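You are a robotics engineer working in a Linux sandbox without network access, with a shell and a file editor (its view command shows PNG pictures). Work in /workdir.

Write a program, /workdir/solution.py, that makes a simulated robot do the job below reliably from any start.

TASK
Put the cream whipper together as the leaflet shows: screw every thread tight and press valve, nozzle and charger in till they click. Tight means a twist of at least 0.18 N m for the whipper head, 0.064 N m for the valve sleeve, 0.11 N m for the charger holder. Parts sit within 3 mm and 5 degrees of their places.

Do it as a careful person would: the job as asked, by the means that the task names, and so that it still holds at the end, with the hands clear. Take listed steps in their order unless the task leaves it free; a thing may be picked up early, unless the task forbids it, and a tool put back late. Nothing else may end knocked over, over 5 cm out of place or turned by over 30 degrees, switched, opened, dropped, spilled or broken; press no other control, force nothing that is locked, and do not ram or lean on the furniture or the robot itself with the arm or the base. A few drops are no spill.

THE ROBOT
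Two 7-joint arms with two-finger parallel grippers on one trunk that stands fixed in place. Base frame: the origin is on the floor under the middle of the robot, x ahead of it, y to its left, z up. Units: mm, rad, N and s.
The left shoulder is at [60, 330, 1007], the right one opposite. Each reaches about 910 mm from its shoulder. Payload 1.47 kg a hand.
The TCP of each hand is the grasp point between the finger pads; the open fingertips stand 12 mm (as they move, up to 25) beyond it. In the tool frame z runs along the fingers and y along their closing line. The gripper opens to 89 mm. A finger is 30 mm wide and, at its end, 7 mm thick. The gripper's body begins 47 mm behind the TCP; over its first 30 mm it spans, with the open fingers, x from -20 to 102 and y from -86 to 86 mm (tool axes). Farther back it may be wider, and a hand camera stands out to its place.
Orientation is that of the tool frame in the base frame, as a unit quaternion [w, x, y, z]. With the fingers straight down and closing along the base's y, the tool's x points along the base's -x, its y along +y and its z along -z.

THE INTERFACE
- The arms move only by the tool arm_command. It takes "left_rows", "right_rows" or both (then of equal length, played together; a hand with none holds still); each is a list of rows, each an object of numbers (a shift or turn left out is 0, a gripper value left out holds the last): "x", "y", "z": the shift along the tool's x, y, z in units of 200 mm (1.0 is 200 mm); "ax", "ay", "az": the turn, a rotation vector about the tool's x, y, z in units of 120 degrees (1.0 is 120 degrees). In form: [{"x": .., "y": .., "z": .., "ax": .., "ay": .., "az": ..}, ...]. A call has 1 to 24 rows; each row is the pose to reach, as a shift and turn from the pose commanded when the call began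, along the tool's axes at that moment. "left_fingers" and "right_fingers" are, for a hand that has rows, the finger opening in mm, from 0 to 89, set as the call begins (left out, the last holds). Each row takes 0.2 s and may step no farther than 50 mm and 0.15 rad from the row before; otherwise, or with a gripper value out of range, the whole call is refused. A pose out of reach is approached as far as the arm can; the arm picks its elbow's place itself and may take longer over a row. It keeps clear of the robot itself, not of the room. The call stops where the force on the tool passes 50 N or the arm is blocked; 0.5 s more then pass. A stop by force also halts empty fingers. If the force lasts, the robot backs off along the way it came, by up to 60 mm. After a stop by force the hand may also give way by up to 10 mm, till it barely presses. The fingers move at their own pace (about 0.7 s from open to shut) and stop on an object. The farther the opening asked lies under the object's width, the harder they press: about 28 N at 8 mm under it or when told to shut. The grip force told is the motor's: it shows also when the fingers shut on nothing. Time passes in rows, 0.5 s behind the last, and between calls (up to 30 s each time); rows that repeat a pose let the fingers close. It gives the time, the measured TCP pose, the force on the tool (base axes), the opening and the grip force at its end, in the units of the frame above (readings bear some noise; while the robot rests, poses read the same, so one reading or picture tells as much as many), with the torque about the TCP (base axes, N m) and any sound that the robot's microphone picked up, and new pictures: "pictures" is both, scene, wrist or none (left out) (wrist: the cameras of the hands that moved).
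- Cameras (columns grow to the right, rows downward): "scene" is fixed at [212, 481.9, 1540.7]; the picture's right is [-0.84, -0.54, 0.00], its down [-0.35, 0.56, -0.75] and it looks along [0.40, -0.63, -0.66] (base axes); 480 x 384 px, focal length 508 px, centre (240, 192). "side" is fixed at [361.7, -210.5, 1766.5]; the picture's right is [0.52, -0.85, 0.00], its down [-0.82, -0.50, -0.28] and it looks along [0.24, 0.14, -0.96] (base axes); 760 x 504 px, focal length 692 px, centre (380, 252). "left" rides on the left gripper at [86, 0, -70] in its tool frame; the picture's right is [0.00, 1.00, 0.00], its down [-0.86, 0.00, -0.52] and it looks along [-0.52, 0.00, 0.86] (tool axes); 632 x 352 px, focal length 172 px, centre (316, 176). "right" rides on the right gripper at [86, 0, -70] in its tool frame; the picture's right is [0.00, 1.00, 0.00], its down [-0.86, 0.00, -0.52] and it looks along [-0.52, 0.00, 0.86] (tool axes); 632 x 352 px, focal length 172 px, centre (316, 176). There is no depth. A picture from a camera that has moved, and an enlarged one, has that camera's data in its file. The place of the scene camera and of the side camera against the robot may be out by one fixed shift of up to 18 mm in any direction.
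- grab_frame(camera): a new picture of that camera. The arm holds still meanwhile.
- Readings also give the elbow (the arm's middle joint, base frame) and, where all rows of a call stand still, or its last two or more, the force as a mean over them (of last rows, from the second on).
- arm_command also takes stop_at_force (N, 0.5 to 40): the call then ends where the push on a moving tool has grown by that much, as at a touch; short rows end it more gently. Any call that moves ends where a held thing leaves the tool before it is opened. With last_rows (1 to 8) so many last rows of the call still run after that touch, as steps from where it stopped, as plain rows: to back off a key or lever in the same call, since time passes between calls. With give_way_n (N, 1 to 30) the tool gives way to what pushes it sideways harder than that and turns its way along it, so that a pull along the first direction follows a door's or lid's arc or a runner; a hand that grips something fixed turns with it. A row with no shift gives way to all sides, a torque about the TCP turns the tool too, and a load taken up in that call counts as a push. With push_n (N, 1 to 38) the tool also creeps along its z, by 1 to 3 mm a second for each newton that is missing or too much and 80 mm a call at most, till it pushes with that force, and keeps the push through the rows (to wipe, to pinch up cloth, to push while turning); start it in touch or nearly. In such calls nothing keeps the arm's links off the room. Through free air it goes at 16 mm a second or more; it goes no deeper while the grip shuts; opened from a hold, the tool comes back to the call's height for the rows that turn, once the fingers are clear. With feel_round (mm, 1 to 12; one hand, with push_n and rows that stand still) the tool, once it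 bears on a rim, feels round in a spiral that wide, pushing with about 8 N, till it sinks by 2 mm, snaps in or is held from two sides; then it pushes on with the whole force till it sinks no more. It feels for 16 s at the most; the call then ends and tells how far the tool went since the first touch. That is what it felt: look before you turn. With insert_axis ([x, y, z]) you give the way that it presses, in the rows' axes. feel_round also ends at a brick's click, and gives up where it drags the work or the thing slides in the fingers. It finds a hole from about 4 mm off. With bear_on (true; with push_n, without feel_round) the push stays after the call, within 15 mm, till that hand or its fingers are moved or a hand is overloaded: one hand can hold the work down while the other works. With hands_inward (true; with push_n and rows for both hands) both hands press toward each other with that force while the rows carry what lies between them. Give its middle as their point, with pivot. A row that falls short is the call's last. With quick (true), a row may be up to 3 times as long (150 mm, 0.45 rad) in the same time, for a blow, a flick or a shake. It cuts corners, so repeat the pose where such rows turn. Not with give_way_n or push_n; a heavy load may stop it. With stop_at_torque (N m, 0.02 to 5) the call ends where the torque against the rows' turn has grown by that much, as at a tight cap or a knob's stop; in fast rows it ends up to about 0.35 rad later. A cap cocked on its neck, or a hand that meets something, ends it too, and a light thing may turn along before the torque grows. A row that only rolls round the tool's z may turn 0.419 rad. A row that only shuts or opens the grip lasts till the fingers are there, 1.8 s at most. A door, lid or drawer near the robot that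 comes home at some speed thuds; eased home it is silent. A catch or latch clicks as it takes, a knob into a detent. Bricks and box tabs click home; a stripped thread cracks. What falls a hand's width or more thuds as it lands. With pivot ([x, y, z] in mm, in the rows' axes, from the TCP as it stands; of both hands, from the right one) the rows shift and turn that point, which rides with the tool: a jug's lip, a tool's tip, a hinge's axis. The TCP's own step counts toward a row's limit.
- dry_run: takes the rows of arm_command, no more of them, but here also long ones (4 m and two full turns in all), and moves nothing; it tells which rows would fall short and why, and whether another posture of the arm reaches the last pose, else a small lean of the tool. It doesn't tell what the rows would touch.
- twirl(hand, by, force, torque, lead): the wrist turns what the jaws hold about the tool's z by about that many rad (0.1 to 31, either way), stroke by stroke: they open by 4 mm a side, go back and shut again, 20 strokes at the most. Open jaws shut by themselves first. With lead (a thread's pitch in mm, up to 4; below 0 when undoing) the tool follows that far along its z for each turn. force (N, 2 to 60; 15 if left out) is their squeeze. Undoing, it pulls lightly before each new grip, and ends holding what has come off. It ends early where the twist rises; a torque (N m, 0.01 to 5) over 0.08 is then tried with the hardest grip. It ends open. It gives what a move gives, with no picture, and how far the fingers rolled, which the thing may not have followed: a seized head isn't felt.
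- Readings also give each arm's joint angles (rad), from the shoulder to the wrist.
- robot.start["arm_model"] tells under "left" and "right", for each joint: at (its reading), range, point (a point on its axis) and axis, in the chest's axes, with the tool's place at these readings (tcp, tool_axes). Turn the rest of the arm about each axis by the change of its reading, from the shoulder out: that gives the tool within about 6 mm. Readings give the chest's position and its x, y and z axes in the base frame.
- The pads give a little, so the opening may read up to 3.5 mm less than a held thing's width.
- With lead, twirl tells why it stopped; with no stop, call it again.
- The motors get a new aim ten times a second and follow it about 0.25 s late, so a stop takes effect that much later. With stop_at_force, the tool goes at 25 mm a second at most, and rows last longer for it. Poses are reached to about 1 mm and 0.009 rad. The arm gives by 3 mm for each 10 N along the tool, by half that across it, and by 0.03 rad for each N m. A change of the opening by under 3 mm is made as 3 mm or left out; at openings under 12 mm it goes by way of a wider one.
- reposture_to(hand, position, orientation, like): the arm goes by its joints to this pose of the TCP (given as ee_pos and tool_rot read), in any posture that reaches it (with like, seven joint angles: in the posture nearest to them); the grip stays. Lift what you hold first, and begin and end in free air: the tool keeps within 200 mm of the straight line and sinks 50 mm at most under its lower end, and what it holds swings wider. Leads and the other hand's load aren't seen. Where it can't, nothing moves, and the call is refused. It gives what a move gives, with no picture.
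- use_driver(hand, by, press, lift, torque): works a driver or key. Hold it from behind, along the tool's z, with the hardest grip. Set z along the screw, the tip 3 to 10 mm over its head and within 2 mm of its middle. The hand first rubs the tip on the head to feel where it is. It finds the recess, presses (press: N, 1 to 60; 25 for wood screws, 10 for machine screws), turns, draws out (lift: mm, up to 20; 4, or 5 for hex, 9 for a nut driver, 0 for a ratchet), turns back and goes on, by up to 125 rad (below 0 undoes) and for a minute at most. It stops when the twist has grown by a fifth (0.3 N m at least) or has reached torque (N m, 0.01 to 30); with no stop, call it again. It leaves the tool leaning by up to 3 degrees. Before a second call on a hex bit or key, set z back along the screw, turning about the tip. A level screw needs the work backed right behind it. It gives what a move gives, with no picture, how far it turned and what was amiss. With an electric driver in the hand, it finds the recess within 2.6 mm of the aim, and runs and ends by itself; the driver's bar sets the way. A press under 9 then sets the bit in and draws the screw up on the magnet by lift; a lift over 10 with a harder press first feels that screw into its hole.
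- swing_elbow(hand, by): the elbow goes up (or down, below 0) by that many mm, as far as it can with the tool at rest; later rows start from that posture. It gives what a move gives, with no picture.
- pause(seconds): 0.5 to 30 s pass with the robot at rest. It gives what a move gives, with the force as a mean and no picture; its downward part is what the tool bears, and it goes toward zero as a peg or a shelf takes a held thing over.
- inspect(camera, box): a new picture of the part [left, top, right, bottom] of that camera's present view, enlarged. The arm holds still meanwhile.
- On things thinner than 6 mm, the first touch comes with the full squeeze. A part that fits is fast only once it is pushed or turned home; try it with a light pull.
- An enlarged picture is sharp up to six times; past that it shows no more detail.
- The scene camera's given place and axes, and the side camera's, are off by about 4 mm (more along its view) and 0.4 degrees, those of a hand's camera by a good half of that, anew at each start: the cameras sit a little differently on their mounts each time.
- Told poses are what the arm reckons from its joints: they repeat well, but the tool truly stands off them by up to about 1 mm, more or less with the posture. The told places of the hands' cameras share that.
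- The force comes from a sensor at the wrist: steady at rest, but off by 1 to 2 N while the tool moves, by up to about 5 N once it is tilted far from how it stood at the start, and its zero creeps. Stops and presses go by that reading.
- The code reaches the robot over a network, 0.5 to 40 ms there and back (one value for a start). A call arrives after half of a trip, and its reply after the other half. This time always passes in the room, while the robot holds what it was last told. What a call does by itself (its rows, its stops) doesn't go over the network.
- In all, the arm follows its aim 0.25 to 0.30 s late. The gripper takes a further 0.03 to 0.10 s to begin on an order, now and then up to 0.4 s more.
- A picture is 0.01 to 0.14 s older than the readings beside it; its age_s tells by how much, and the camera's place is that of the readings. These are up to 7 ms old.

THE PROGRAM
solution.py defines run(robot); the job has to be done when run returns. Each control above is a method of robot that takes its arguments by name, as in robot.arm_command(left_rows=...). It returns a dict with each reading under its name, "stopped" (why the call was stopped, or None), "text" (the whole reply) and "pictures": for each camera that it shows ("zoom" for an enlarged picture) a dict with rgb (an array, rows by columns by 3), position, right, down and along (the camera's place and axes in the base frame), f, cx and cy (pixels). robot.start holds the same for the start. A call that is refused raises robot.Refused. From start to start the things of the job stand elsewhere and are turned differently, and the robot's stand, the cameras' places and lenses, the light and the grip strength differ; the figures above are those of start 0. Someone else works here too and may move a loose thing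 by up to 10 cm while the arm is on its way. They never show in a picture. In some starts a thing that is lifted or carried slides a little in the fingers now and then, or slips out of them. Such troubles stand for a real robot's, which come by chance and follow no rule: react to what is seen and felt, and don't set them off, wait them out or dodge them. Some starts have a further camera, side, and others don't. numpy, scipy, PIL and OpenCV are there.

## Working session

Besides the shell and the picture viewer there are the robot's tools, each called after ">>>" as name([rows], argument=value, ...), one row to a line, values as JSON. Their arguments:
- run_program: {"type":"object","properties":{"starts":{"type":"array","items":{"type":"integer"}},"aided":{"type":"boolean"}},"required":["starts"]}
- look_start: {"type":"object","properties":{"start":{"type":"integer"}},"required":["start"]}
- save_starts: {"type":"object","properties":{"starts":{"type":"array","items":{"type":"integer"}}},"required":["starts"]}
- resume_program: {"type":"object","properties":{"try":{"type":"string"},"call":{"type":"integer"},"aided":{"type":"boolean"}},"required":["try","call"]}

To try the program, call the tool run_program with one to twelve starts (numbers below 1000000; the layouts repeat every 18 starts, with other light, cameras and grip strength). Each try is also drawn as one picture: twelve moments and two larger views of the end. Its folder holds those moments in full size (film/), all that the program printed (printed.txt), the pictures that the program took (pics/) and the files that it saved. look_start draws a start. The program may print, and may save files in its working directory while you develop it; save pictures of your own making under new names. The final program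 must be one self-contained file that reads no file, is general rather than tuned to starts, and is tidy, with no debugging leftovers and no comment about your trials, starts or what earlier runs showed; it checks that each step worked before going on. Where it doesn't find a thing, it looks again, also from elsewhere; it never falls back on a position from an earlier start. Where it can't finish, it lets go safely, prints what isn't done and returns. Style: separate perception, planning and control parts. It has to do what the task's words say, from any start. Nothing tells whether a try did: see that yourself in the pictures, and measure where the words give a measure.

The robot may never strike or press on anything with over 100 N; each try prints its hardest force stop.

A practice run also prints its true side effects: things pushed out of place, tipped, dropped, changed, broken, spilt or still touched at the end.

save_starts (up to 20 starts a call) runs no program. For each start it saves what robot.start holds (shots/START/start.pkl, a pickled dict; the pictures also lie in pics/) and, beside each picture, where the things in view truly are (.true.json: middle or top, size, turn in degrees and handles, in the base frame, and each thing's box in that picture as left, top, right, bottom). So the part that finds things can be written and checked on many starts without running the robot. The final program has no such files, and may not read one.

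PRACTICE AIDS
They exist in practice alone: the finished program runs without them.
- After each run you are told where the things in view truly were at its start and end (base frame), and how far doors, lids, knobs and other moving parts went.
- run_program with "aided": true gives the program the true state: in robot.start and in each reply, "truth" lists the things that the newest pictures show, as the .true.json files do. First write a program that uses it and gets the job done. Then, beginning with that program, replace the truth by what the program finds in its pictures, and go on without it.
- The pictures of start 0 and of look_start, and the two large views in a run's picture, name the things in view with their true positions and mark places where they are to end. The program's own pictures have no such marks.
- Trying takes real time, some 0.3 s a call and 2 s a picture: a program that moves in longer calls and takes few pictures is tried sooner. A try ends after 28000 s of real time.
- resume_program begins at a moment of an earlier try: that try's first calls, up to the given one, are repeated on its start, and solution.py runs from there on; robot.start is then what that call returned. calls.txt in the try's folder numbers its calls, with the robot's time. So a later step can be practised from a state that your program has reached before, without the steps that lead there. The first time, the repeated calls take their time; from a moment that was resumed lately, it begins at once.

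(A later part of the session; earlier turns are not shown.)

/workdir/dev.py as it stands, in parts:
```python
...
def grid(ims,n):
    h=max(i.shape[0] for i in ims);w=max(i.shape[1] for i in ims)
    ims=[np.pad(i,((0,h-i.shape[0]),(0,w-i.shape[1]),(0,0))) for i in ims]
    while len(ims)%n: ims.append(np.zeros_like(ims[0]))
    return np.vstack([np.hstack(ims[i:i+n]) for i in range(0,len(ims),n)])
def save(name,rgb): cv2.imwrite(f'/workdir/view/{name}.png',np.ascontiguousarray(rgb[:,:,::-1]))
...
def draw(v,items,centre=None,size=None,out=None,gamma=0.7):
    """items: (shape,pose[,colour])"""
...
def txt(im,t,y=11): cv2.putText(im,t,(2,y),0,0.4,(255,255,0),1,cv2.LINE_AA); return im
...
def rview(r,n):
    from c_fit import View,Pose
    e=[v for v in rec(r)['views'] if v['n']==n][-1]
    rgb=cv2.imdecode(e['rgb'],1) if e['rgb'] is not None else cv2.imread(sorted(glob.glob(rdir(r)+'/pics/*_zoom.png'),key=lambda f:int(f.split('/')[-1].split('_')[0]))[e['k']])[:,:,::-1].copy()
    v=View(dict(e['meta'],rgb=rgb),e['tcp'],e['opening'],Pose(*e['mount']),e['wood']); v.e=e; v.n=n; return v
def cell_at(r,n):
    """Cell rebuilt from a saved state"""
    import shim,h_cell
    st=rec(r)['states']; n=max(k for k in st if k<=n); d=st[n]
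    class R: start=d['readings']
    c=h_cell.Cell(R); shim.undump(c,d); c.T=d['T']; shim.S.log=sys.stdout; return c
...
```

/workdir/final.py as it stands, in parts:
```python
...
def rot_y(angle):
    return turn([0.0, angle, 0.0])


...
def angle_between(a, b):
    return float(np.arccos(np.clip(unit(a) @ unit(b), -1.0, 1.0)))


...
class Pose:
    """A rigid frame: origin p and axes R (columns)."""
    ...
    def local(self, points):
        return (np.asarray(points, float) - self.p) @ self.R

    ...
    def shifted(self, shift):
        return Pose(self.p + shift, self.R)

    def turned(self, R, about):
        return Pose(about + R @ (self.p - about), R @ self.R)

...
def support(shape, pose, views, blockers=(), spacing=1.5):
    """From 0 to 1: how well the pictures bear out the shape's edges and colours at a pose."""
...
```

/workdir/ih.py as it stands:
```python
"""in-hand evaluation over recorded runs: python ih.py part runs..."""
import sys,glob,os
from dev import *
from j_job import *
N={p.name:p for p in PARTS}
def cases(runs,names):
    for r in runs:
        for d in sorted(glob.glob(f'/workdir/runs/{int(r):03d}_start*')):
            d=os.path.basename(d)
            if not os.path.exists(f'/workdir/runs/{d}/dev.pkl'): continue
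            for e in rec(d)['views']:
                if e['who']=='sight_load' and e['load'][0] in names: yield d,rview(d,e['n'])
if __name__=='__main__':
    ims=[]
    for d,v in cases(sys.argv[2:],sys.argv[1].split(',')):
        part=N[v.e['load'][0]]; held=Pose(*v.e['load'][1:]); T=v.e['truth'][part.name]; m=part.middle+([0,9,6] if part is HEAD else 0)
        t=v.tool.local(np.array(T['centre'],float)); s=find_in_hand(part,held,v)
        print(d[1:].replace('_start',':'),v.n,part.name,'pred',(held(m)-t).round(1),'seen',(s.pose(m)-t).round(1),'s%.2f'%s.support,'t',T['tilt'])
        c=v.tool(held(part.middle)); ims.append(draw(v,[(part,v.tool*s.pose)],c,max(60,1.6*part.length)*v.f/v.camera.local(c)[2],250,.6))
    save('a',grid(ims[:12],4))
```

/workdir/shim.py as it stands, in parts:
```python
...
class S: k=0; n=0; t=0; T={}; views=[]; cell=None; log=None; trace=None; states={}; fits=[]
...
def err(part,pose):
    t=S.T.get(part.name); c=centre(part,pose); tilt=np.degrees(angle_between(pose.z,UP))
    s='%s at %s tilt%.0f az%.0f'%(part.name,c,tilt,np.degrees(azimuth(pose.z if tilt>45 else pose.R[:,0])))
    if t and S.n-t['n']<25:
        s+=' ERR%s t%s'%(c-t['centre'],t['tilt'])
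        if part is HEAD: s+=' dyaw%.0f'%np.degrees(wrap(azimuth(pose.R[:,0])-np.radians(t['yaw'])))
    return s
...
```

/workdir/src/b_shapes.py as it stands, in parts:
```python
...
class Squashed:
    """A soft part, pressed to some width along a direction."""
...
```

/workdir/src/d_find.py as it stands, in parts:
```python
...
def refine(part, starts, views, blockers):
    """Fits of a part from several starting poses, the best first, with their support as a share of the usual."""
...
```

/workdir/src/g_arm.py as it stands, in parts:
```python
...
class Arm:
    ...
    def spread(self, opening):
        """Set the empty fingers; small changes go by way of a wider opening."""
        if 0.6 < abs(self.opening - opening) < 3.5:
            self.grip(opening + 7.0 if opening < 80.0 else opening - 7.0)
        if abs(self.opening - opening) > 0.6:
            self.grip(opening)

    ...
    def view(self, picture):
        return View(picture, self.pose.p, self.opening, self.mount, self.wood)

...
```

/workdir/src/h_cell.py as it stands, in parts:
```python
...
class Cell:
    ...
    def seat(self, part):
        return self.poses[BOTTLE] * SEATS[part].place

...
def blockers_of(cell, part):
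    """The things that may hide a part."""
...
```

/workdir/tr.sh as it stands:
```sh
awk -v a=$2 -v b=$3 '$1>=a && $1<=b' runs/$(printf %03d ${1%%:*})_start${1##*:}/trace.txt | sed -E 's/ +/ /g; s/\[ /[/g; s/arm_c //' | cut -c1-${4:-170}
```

```bash
cd /workdir; python lg.py 41 | sed -E 's/<#[0-9]+ STOP stopped in row [0-9]+ \((right|left) hand\): the held thing left the tool[^>]*>//g; s/stopped in row [0-9]+ \((right|left) hand\): the held thing left the tool/SLIP/g; s/>> The whipper is together./OK/' | cut -c1-900
```

```text
== 041_start18
bot0.0 > valL0.0 > sle1.2 > nozL0.1 > hol0.8 > sea0.5 [SE#207] hea0.1 T307 [HE#303] val0.1 [VA#331] sle0.1 T163 [SL#414] noz0.0 [NO#442] <#446 see charger NONE [444, 446]> cha0.8 [CH#478] hol0.0 T287 [HO#579] <#586 OK> <#586 END real 1185s cpu 109s>
== 041_start19
bot0.0 > sea0.0 > val0.0 <#102 !the fingers did not close on the valve.> <#108 see valve NONE [105, 108]> val1.7 > sleL1.0 > noz0.0 > chaL1.5 > hol2.2 > sea0.0  [SE#275] hea0.1 T467 [HE#367] val0.1 [VA#396] sle1.1 T183 [SL#483] noz0.1 [NO#511] cha0.0 [CH#538] hol0.0 T280 [HO#640] <#647 OK> <#647 END real 1266s cpu 98s>
== 041_start20
bot0.0 > val0.1 > val0.5 <#105 !the valve has moved.> val0.1 > noz1.4 > cha0.1 > holL2.8 > sea0.0 [SE#242] hea0.1 T620 [HE#322] val0.1 [VA#349] sle0.4 T137 [SL#433] noz0.8 [NO#461] cha0.1 [CH#490] hol0.0 T310 [HO#584] <#591 OK> <#591 END real 1122s cpu 83s>
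== 041_start21
bot0.0 > val0.0 > sle0.9 <#97 !the sleeve has moved.> <#101 see sleeve NONE [99, 101]> sle0.1 > noz0.1 > chaL0.0 > cha0.1 > sea0.0 [SE#236] <#238 route None 11s [ 646.2 -136.1 914.2] [596.2 -33.8 857.1]> <#238 !there is no free way for the hand.> hea0.0 T323 [HE#311] val0.1 [VA#336] sle0.4 T133 [SL#421] noz0.0 [NO#450] cha0.1 [CH#478] hol1.6 T303 [HO#590] <#597 OK> <#597 END real 1176s cpu 91s>
== 041_start22
bot0.0 > hea0.4 > noz0.3 > hol0.1 > sea0.0 [SE#175] hea0.0 T497 [HE#261] val0.3 [VA#288] sle0.1 T180 [SL#367] noz0.0 [NO#394] cha0.2  <#408 !SLIP.> cha0.1 [CH#434] hol0.0 T217 [HO#533] <#540 OK> <#540 END real 1185s cpu 80s>
== 041_start23
bot0.0 > valL0.1 > noz1.5 > holL0.0 > sea0.5 [SE#194] hea0.0 T313 [HE#273] val0.2 [VA#302] <#305 !the hand fell short of its goal.> <#311 !the hand fell short of its goal.> <#323 END real 608s cpu 66s>
== 041_start24
<#47 see holder NONE [45, 47]> bot0.0 > hea0.5 > valL2.0 > nozL0.0 > noz0.1 > chaL0.1 > cha0.1 > hol0.0 > <#260 !the left hand cannot get at the bottle.> bot0.0 > <#275 STEADY> sea0.0 [SE#311] hea0.0 T377 [HE#389] val0.1 [VA#416] sle0.3 T210 [SL#509] noz0.0 [NO#536] cha0.0 [CH#563] hol0.1 T220 [HO#659] <#666 OK> <#666 END real 1223s cpu 114s>
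== 041_start25
bot0.0 > sle0.1 <#84 !the sleeve has moved.> sle0.0 <#90 !the sleeve has moved.> sle0.3 > noz2.3 > chaL1.1 > holL2.3 > sea1.5 [SE#227] hea0.0 T343 [HE#315] <#328 !the valve cannot be grasped.> <#328 SURVEY> <#381 !not found: valve.> <#381 SURVEY> valL3.5 > <#439 STEADY> val0.1 [VA#480] sle0.1 <#517 !the sleeve cannot be grasped.> <#570 !not found: sleeve.> <#622 !not found: sleeve.> <#730 see sleeve NONE [728, 730]> <#738 !the sleeve cannot be grasped.> <#795 see sleeve NONE [793, 795]> <#801 see sleeve NONE [798, 801]> <#801 !the sleeve is not where it was.> <#910 see sleeve NONE [907, 910]> <#915 see sleeve NONE [912, 915]> <#915 !the sleeve is not where it was.> <#971 see sleeve NONE [969, 971]> <#1305 see sleeve NONE [1302, 1305]> <#1310 see sleeve NONE [1307, 1310]> <#1366 see sleeve NONE [1364, 1366]> <#1430 >> Not fitted: sleeve, nozzle, charger, holder.> <#1430 END real 1462s cpu
== 041_start26
bot0.0 >  <#98 !SLIP.> sea1.0 > valL0.8 > noz1.0 > holL0.1 > hol0.1 > sea0.0 <#251 heard thud in ['travel', 'put_on', 'fit_next']>  <#251 !SLIP.> <#253 see seal NONE [253]> cha0.1 >  <#287 !SLIP.> cha0.1 >  <#309 !SLIP.> cha0.1 > <#334 !the seal cannot be grasped.> <#334 SURVEY> <#387 !not found: seal.> <#387 SURVEY> <#443 !the seal cannot be grasped.> <#496 !not found: seal.> <#746 STEADY> <#1141 >> Not fitted: seal, head, valve, sleeve, nozzle, charger, holder.> <#1141 END real 929s cpu 192s>
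== 041_start27
bot0.0 > sea0.0 > hea0.0 > valL0.1 > val0.1 > noz0.6 >  <#175 !SLIP.> noz0.9 > sea0.0 [SE#240] hea0.0 T357 <#331 PRESS swivel -0.77> [HE#344] val0.1 <#358 heard thud in ['travel', 'put_on', 'fit_next']>  <#358 !SLIP.> <#363 see valve NONE [361, 363]> val3.5 > val0.0 [VA#414] sle0.2 <#429 STOP stopped in row 9 (right hand): the arm was blocked ['travel', 'put_on', 'fit_next']> <#429 !stopped in row 9 (right hand): the arm was blocked.> > sle0.0 T133 [SL#509] noz0.5 <#526 !the nozzle cannot be fitted as it is held.> > noz0.1 <#556 PRESS square> [NO#568] cha0.2 [CH#598] hol0.2 <#617 lower False off [-1.9 1.3 70.8]> T197 [HO#711] <#719 OK> <#719 END real 1426s cpu 99s>
== 041_start31
hol0.1 > bot0.0 > heaL0.0 > val0.1 > sle0.1 > nozL0.1 > cha2.0 > sea0.0 [SE#256] hea0.0 T313 [HE#345] val0.1 [VA#371] sle1.4 <#378 !the sleeve has moved.> sle0.3 T200 [SL#457] noz0.0 <#476 lower False off [-1.4 -8.2 4.6]> <#491 PRESS square> [NO#502] cha0.2 [CH#531] hol0.1 T263 [HO#627] <#634 OK> <#634 END real 1277s cpu 116s>
== 041_start32
bot0.0 > sea0.5 > hea0.5 > val0.5 > nozL0.8 > noz0.1 <#171 !the fingers met something on their way to the nozzle.> noz0.2 > chaL0.0 > cha0.1 > hol0.1 > sea0.0 [SE#298] hea0.0 T350 [HE#381] val0.1 [VA#409] sle0.3 T163 [SL#492] noz0.1 [NO#520] cha0.1 [CH#547] hol0.1 T323 [HO#638] <#645 OK> <#645 END real 1252s cpu 124s>
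```

```bash
cd /workdir; ./tr.sh 41:23 299 323 160; python lg.py 41 25 495 520 | cut -c1-160;  python lg.py 41 26 236 340 | cut -c1-140 | grep -v "confirm\|holds\|PUT"
```

```text
300 475.2 r travel<examine<fit_next p[452.9 -256.7 1019.2] b-4 l17 dq0.46 F[0.6 -0.3 0.3] Tz0.020 w25.2/0.1 
301 476.5 r repos reposture<straighten<travel p[453.3 -256.9 1019.7] b-4 l17 dq0.01 F[0.4 -0.2 0.1] Tz0.010 w25.2/0.1 
303 479.9 r travel<examine<fit_next p[496.4 -183.8 910.8] b26 l0 dq0.02 F[0.7 0.1 -0.1] Tz0.010 w25.2/0.1 
305 483.5 r travel<examine<fit_next p[452. -0.2 873.7] b-20 l15 dq1.01 F[0.3 -0.2 0.1] Tz0.010 w25.2/0.1 
306 486.1 r recover<run<run p[451. -1.3 1119.8] b-20 l15 dq1.19 F[0.6 -0.2 0.2] Tz-0.010 w25.2/0.1 
307 488.6 r repos reposture<recover<run p[329.3 -400.1 1119.8] b-0 l11 dq0.02 F[0.6 -0.5 0.3] Tz0.020 w25.2/0.0 
308 491.6 r travel<examine<fit_next p[496.2 -183.1 911.1] b26 l0 dq0.36 F[0.4 -0.3 0.5] Tz0.010 w25.2/0.0 
309 492.8 r repos reposture<straighten<travel p[496.3 -183.6 911.4] b26 l0 dq0.36 F[0.6 -0.4 0.5] Tz0.010 w25.2/0.0 
311 496.8 r travel<examine<fit_next p[449.1 13. 871.7] b-23 l16 dq1.14 F[0.1 0.2 0.4] Tz0.000 w25.2/0.1 
312 499.4 r recover<run<run p[447.9 12.1 1119.9] b-23 l16 dq1.43 F[-0.1 0.2 0.2] Tz-0.010 w25.2/0.1 
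313 502.2 r repos reposture<recover<run p[329.9 -400.1 1119.8] b0 l11 dq0.02 F[0.3 -0.2 0. ] Tz0.010 w25.2/0.1 
314 505.4 r travel<examine<fit_next p[496. -183.2 910.7] b26 l0 dq0.36 F[0.3 0.1 0.5] Tz0.010 w25.2/0.1 
315 506.5 r repos reposture<straighten<travel p[496.1 -183.6 910.9] b26 l0 dq0.36 F[0.1 0. 0.4] Tz0.010 w25.2/0.0 
317 510.6 r travel<examine<fit_next p[448.8 12.5 871.7] b-23 l17 dq1.15 F[0.2 0.2 0.6] Tz-0.010 w25.2/0.1 
318 513.1 r recover<run<run p[449.4 11.3 1119.8] b-23 l16 dq1.42 F[0. -0.1 0.3] Tz0.000 w25.2/0.0 
319 515.9 r repos reposture<recover<run p[329.4 -400. 1120.2] b0 l11 dq0.02 F[0.2 -0.5 0.7] Tz0.010 w25.2/0.0 
320 518.9 r travel<examine<fit_next p[496. -183.1 911.2] b26 l0 dq0.36 F[0.2 -0.2 0.7] Tz0.010 w25.2/0.1 
321 520.0 r repos reposture<straighten<travel p[495.9 -183.7 911. ] b26 l0 dq0.36 F[0.3 -0.2 0.2] Tz0.020 w25.2/0.1 
323 524.3 r travel<examine<fit_next p[449.6 12.2 871.5] b-23 l17 dq1.14 F[0.3 -0.3 0.5] Tz0.010 w25.2/0.1 
== 041_start25
496  whipper s0.22 head at [ 588.1 -332.9 920. ] tilt0 az-92 ERR[ 0.1 1.1 -0. ] t0 dyaw2
497  inhand s0.53 sleeve at [ 575.5 -405. 985.4] tilt0 az88 ERR[-0.5 -0. 0.4] t0 moved [-0.2 0. 0.8] 0.1deg 497
499  lower True off [ 0.4 -1. 4.9]
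507  see sleeve at [ 588.6 -311.7 791. ] tilt90 az-10 ERR[ 7.6 6.3 -160. ] t0 s0.88 [504, 507]
509  see sleeve at [ 587.3 -310.9 791. ] tilt90 az-11 ERR[ 6.3 7.1 -160. ] t0 s0.65 [509]
517 >> Setback: the sleeve cannot be grasped.
517 SURVEY
== 041_start26
237  whipper s0.63 bottle at [ 637.2 -266.6 847.5] tilt0 az-0 ERR[-0.8 0.4 0.5] t0
239  steady w62.0 f28.3 [ 637.7 -266.9 780. ]
243  see seal at [617. -27.5 795. ] tilt0 az-0 ERR[-0. -0.5 -0. ] t0 s1.02 [241, 243]
243 PICK right seal cost0.0 open55 lean0
250  route 3 6s [616.8 -27.5 841.4] [ 591.5 -305.1 960. ]
251  heard thud in ['travel', 'put_on', 'fit_next']
251  STOP stopped in row 23 (right hand): the held thing left the tool ['travel', 'put_on', 'fit_next']
251 >> Setback: stopped in row 23 (right hand): the held thing left the tool.
253  see seal NONE [253]
255  see seal at [ 658.4 -352.4 774. ] tilt3 az1 ERR[ 1.4 2.6 -11. ] t180 s0.71 [255]
259  see seal at [ 656.7 -352.7 782.5] tilt8 az0 ERR[-0.3 2.3 -2.5] t180 s0.73 [257, 259]
263  see seal at [ 656.5 -354.6 777.6] tilt1 az1 ERR[-0.5 0.4 -7.4] t180 s0.73 [261, 263]
267  see seal at [ 656.4 -354.6 777.4] tilt0 az1 ERR[-0.6 0.4 -7.6] t180 s0.73 [265, 267]
279  see charger at [ 580.4 -121.1 789. ] tilt90 az-8 ERR[-0.6 -0.1 0. ] t90 s1.03 [276, 279]
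279 PICK right charger cost0.1 open31 lean0
287  STOP stopped in row 17 (right hand): the held thing left the tool ['travel', 'put_down', 'relay']
287 >> Setback: stopped in row 17 (right hand): the held thing left the tool.
293  see charger at [ 561.2 -176.1 788.9] tilt90 az-87 ERR[ 0.2 -0.1 -0.1] t90 s1.04 [290, 293]
297  see charger at [ 561.7 -176.3 788.9] tilt90 az-87 ERR[ 0.7 -0.3 -0.1] t90 s1.11 [295, 297]
301  see charger at [ 561.4 -176.3 788.9] tilt90 az-87 ERR[ 0.4 -0.3 -0.1] t90 s1.13 [299, 301]
301 PICK right charger cost0.1 open31 lean0
309  STOP stopped in row 6 (right hand): the held thing left the tool ['travel', 'put_down', 'relay']
309 >> Setback: stopped in row 6 (right hand): the held thing left the tool.
314  see charger at [ 535.7 -239.3 788.9] tilt90 az-90 ERR[-0.3 -0.3 -0.1] t90 s1.11 [311, 314]
319  see charger at [ 535.5 -238.6 788.9] tilt90 az-90 ERR[-0.5 0.4 -0.1] t90 s1.11 [316, 319]
319 PICK right charger cost0.1 open31 lean0
334  see charger at [ 599.6 -385.8 789. ] tilt90 az-45 ERR[-0.4 0.2 -0. ] t90 s1.05 [332, 334]
334 >> Setback: the seal cannot be grasped.
334 SURVEY
```

```bash
cd /workdir; ./tr.sh 41:27 426 436 170; python lg.py 41 27 513 566 | cut -c1-150 | grep -v "confirm\|holds\|PUT"; python lg.py 41 20 255 322 | grep "stroke\|lower";  ./tr.sh 41:20 296 312 130 | grep -v pause;  python lg.py 41 31 468 492 | cut -c1-150
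```

```text
426 647.0 r grip<pick<fit_next p[586.9 -12.2 817.2] b267 l0 dq0.00 F[-0.3 -0.4 0.7] Tz0.030 w21.6/22.0 
427 648.2 r go<pick<fit_next p[587.1 -11.9 841.7] b267 l0 dq0.00 F[-0.2 -0.3 0.5] Tz0.010 w21.6/22.8 
428 655.3 r travel<put_on<fit_next p[617.2 23.7 841.1] b86 l0 dq0.56 F[-0.5 -0.6 0.6] Tz0.030 w21.6/22.9 
429 657.6 r travel<put_on<fit_next p[688.9 -134. 868.6] b87 l52 dq1.08 F[-0.5 -0.1 0.7] Tz-0.010 w21.6/23.2 the arm was blocked 
430 662.0 r travel<put_down<recover p[705.2 -199.6 830.5] b0 l0 dq0.25 F[-0.4 -0.1 0.3] Tz0.020 w21.6/22.8 
431 664.9 r touch<put_down<recover p[705.5 -200.3 807.1] b0 l0 dq0.24 F[-0.2 -0.4 0.6] Tz0.020 w21.6/22.9 
432 665.9 r grip<let_go<put_down p[705.5 -200.2 807.1] b0 l0 dq0.24 F[-0.3 -0.5 0.6] Tz0.020 w33.6/0.1 
433 667.2 r go<let_go<put_down p[704.9 -199.7 852.6] b0 l0 dq0.25 F[-0.3 -0.4 0.3] Tz0.020 w33.6/0.1 
434 669.2 r travel<examine<fit_next p[659.4 -309.9 891. ] b11 l0 dq0.28 F[-0.3 -0.2 0.6] Tz0.020 w33.6/0.1 
436 672.4 r travel<examine<fit_next p[592.6 -117.5 868.5] b11 l17 dq0.35 F[-0.6 -0.1 0.4] Tz0.040 w33.6/0.0 
== 041_start27
513  see nozzle at [ 637.3 -118.4 798.6] tilt99 az91 ERR[-0.7 -0.4 0.6] t99 s1.00 [511, 513]
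513 PICK right nozzle cost0.5 open31 lean1
525  whipper s0.04 head at [ 592.2 -338.5 920. ] tilt0 az-91 ERR[ 0.2 0.5 -0. ] t0 dyaw2
526  inhand s0.35 nozzle at [ 581.8 -411.1 994. ] tilt40 az-2 ERR[-0.2 -2.1 -0. ] t2 moved [-4. 0. -0.7] 40.5deg 526
526 >> Setback: the nozzle cannot be fitted as it is held.
534  see nozzle at [ 623.5 -433.1 789. ] tilt90 az46 ERR[-0.5 -0.1 1. ] t90 s1.09 [532, 534]
534 PICK right nozzle cost0.1 open31 lean0
544  whipper s0.12 head at [ 592.2 -338.5 920. ] tilt0 az-91 ERR[ 0.2 0.5 -0. ] t0 dyaw2
545  inhand s0.40 nozzle at [ 581.7 -413.1 994.8] tilt0 az44 ERR[ 0.7 2.9 -3.2] t4 moved [-3.4 0. -1. ] 0.0deg 545
548  heard snap in ['push', 'lower', 'put_on']
548  lower True off [ 0.9 0.8 -3.2]
556  see nozzle at [ 583.5 -323.6 974.6] tilt4 az-91 ERR[-0.5 0.4 -0.4] t4 s0.96 [553, 556]
556  whipper s0.65 head at [ 591.9 -338.7 920. ] tilt0 az-92 ERR[-0.1 0.3 -0. ] t0 dyaw1
556 PRESS square
259  lower True off [-0.1 -0.5 9. ]
315  stroke True 620
296 452.1 r roll<holding<__enter__ p[529.6 -379.6 944.5] b55 l0 dq0.08 F[0. -0.2 0.2] Tz0.000 w88.7/0.1 
297 453.3 r touch<holding<__enter__ p[529.6 -379.9 932.7] b54 l0 dq0.08 F[0.4 -0.5 0.5] Tz0.000 w88.7/0.0 
298 454.5 r grip<holding<__enter__ p[529.6 -379.9 932.6] b54 l0 dq0.08 F[0.2 -0.4 0.5] Tz0.000 w56.3/26.8 
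299 458.4 r run_down<screw<fasten p[529.6 -379.5 931.3] b242 l0 dq0.14 F[1.8 1. 0.4] Tz0.030 w56.3/26.7 
300 459.6 r grip<holding<__exit__ p[529.6 -379.5 931.3] b242 l0 dq0.14 F[0. -0.2 0.3] Tz-0.010 w88.7/0.0 
301 460.4 r go<holding<__exit__ p[529.7 -380.3 943.3] b242 l0 dq0.14 F[0.2 -0.3 0.2] Tz0.000 w88.7/0.1 
302 462.6 r roll<holding<__enter__ p[529.9 -379.9 943.2] b60 l0 dq0.09 F[0.1 -0.4 0.3] Tz-0.010 w88.7/0.0 
303 463.7 r touch<holding<__enter__ p[529.5 -380.1 932.2] b60 l0 dq0.09 F[0.1 -0.3 0.3] Tz0.010 w88.7/0.1 
304 465.1 r grip<holding<__enter__ p[529.4 -380.1 932.3] b60 l0 dq0.09 F[0.3 -0.2 0.2] Tz-0.020 w56.8/27.7 
305 469.1 r run_down<screw<fasten p[530. -379.4 930.8] b236 l0 dq0.15 F[1.5 1.8 0.6] Tz0.030 w56.8/26.9 
306 470.2 r grip<holding<__exit__ p[529.5 -380.1 930.5] b236 l0 dq0.15 F[0.1 -0.2 0.3] Tz0.000 w88.7/0.0 
307 471.0 r go<holding<__exit__ p[529.4 -380.2 942.6] b236 l0 dq0.15 F[0.2 -0.4 0.2] Tz-0.010 w88.7/0.0 
308 473.2 r roll<holding<__enter__ p[529.8 -380.4 942.5] b57 l0 dq0.09 F[0.3 -0.2 0.1] Tz0.000 w88.7/0.1 
309 474.4 r touch<holding<__enter__ p[529.3 -379.6 931.8] b57 l0 dq0.09 F[0.1 -0.2 0.4] Tz0.000 w88.7/0.0 
310 475.5 r grip<holding<__enter__ p[529.4 -379.7 931.9] b57 l0 dq0.09 F[0.2 -0.6 1. ] Tz0.030 w56.8/27.5 
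311 476.7 r run_down<screw<fasten p[529.2 -379.1 931.9] b36 l0 dq0.09 F[-0.3 1.6 1.5] Tz-0.200 w56.3/27.8 the torque grew by the a
312 477.5 r tighten<screw<fasten p[529.9 -381.4 932.1] b34 l0 dq0.10 F[1.6 -2.5 0.2] Tz0.610 w56.3/28.0 
== 041_start31
469  holds w16.8 f21.5
469  route 4 9s [656.4 -29.9 840.7] [ 600.9 -392.5 997.5]
472  whipper s0.12 head at [ 634.5 -308.7 920. ] tilt0 az-120 ERR[-1.5 0.3 0. ] t0 dyaw-2
473  inhand s0.49 nozzle at [ 606.2 -376. 996.9] tilt18 az72 ERR[-0.8 1. -1.1] t0 moved [-1.3 0. -0.3] 17.9deg 473
476  lower False off [-1.4 -8.2 4.6]
479  whipper s0.08 head at [ 634.5 -308.7 920. ] tilt0 az-120 ERR[-1.5 -0.7 0. ] t0 dyaw-2
480  inhand s0.40 nozzle at [ 590.7 -364.3 997.9] tilt0 az60 ERR[-0.3 1.7 -1.1] t17 moved [-0.1 -0. -0.1] 0.0deg 480
483  lower True off [-2.6 -3.3 2.1]
491  see nozzle at [ 633.1 -291.9 979.7] tilt9 az-120 ERR[-1.9 1.1 0.7] t9 s0.92 [489, 491]
491  whipper s0.70 head at [ 634.5 -307.7 920. ] tilt0 az-119 ERR[-1.5 0.3 0. ] t0 dyaw-1
491 PRESS square
```

```bash
cd /workdir; python - <<'E'
from dev import *
from j_job import *
import shim
ims=[]
r='041_start25'; V=[rview(r,n) for n in (504,507)]; shim.S.T=V[1].e['truth']; shim.S.n=507; c=cell_at(r,504)
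p=c.poses[SLEEVE]; B=blockers_of(c,SLEEVE); print([b[0].name for b in B])
F=refine(SLEEVE,[p,c.seat(SLEEVE)],V,B)
for s in F: print(shim.err(SLEEVE,s.pose),s.support)
for v in V:
    cen=p(SLEEVE.middle); d=np.linalg.norm(cen-v.camera.p); ims+=[draw(v,[(SLEEVE,F[0].pose)],cen,110*v.f/d,300)]
r='041_start26'
for n in (257,259):
    v=rview(r,n); cen=np.array(v.e['truth']['seal']['centre']); d=np.linalg.norm(cen-v.camera.p); ims+=[draw(v,[],cen,110*v.f/d,300)]
save('a',grid(ims,4))
E
```

```text
['bottle', 'seal', 'head', 'valve', 'gripper']
sleeve at [ 579.1 -316.3  949.6] tilt8 az-92 ERR[-1.9  1.7 -1.4] t0 0.742751836689011
sleeve at [ 579.1 -316.3  949.5] tilt8 az88 ERR[-1.9  1.7 -1.5] t0 0.7417039907256949
```

View /workdir/view/a.png

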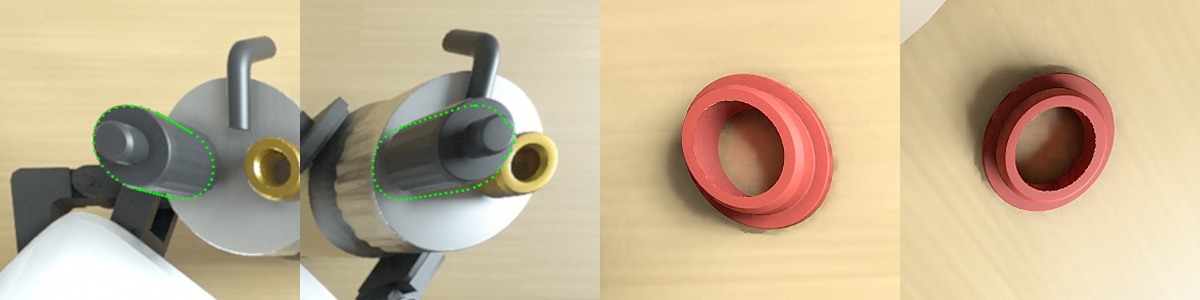

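```bash
cd /workdir; for p in head sleeve holder; do echo -n "$p: "; cat runs/041_start*/log.txt | grep -A1 "SCREW $p" | grep stroke | sed 's/.*True//' | tr '\n' '|'; echo; done; cat > ih2.py <<'E'
import sys
from dev import *
from j_job import *
import ih
def hyps(part,held,view):
    tool, anchor = view.tool, held(part.middle)
    shape = Squashed(part, tool.R[:, 1], view.opening + 1.0) if part is SEAL else part
    firm, loose = (spread((4.0, 0.4, 2.0), (0.01, swing, 0.15 if part is HEAD else 0.01), tool.R) for swing in (0.01, 0.15))
    starts = [(held, firm)] + [(held.shifted(slide), firm) for slide in ([-7, 0, 0], [7, 0, 0], [0, 0, 5])]
    starts += [(held.turned(rot_y(swing), anchor), loose) for swing in np.linspace(-1.4, 1.4, 9)]
    F=[fit(shape, tool * start, [view], (4.0, 2.0, 1.0), slack) for start, slack in starts]
    return F,[support(shape,f,[view]) for f in F]
if __name__=='__main__':
    ims=[]
    for d,v in ih.cases(sys.argv[2:],sys.argv[1].split(',')):
        part=ih.N[v.e['load'][0]]; held=Pose(*v.e['load'][1:]); T=v.e['truth'][part.name]; F,S=hyps(part,held,v)
        t=[np.degrees(angle_between(f.z,UP)) for f in F]; i=int(np.argmax(S[:4])); j=4+int(np.argmax(S[4:]))
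        if S[j]>1.08*S[i] or min(T['tilt'],180-T['tilt'])>8:
            print(d[1:].replace('_start',':'),v.n,part.name,'true',T['tilt'],'firm %.0f s%.2f'%(t[i],S[i]),'loose %.0f s%.2f'%(t[j],S[j]),'ratio %.2f'%(S[j]/S[i]))
            c=v.tool(held(part.middle)); ims.append(txt(draw(v,[(part,F[i]),(part,F[j],(255,0,0))],c,max(60,1.6*part.length)*v.f/v.camera.local(c)[2],240,.6),d[1:]+' %d'%v.n))
    save('a',grid(ims[:15],5))
E
OMP_NUM_THREADS=1 python ih2.py valve,sleeve,nozzle,charger,holder,head,seal 35 36 41
```

```text
head:  113 190 153 253 307| 150 213 283 467| 620| 323| 213 497| 313| 227 377| 40 0 343| 140 -27 180 357| 200 190 313| 140 350|
sleeve:  83 90 90 163| 100 100 110 183| 80 107 110 137| 73 93 100 97 133| 100 107 180| 70 90 83 103 63 123 210| 120 133| 103 107 113 200| 73 77 93 163|
holder:  90 127 143 143 150 133 287| 127 147 150 130 120 120 280| 157 170 190 187 310| 127 110 127 140 153 160 123 153 190 303| 140 73 160 173 190 217| 137 157 170 147 220| 123 157 173 153 130 103 130 197| 110 143 163 177 263| 150 160 170 323|
35:2 528 nozzle true 0 firm 0 s0.61 loose 20 s0.67 ratio 1.10
35:2 598 holder true 175 firm 1 s0.51 loose 26 s0.59 ratio 1.16
35:2 642 holder true 179 firm 1 s0.46 loose 3 s0.53 ratio 1.16
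35:2 650 holder true 180 firm 1 s0.49 loose 26 s0.55 ratio 1.12
35:3 456 nozzle true 1 firm 0 s0.32 loose 20 s0.35 ratio 1.11
35:5 428 nozzle true 1 firm 0 s0.51 loose 41 s0.55 ratio 1.08
36:11 468 nozzle true 0 firm 0 s0.46 loose 20 s0.53 ratio 1.16
36:12 425 sleeve true 64 firm 0 s0.30 loose 59 s0.44 ratio 1.47
36:12 433 sleeve true 14 firm 0 s0.40 loose 22 s0.76 ratio 1.88
36:12 441 sleeve true 0 firm 0 s0.65 loose 5 s0.78 ratio 1.20
36:15 429 nozzle true 1 firm 0 s0.63 loose 20 s0.70 ratio 1.12
36:17 442 nozzle true 1 firm 0 s0.42 loose 41 s0.48 ratio 1.13
36:6 485 nozzle true 1 firm 0 s0.53 loose 42 s0.61 ratio 1.16
36:9 350 valve true 90 firm 0 s0.69 loose 17 s0.68 ratio 0.98
36:9 802 sleeve true 63 firm 0 s0.26 loose 21 s0.25 ratio 0.96
41:19 415 sleeve true 0 firm 0 s0.43 loose 80 s0.47 ratio 1.10
41:21 352 sleeve true 1 firm 0 s0.44 loose 85 s0.49 ratio 1.10
41:21 439 nozzle true 1 firm 0 s0.50 loose 40 s0.56 ratio 1.12
41:22 383 nozzle true 0 firm 0 s0.37 loose 20 s0.41 ratio 1.12
41:27 526 nozzle true 2 firm 0 s0.33 loose 40 s0.41 ratio 1.24
41:31 473 nozzle true 0 firm 0 s0.49 loose 18 s0.58 ratio 1.19
41:31 480 nozzle true 17 firm 0 s0.40 loose 4 s0.40 ratio 1.01
41:32 425 sleeve true 0 firm 0 s0.51 loose 79 s0.56 ratio 1.10
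41:32 508 nozzle true 1 firm 0 s0.57 loose 20 s0.63 ratio 1.11
```

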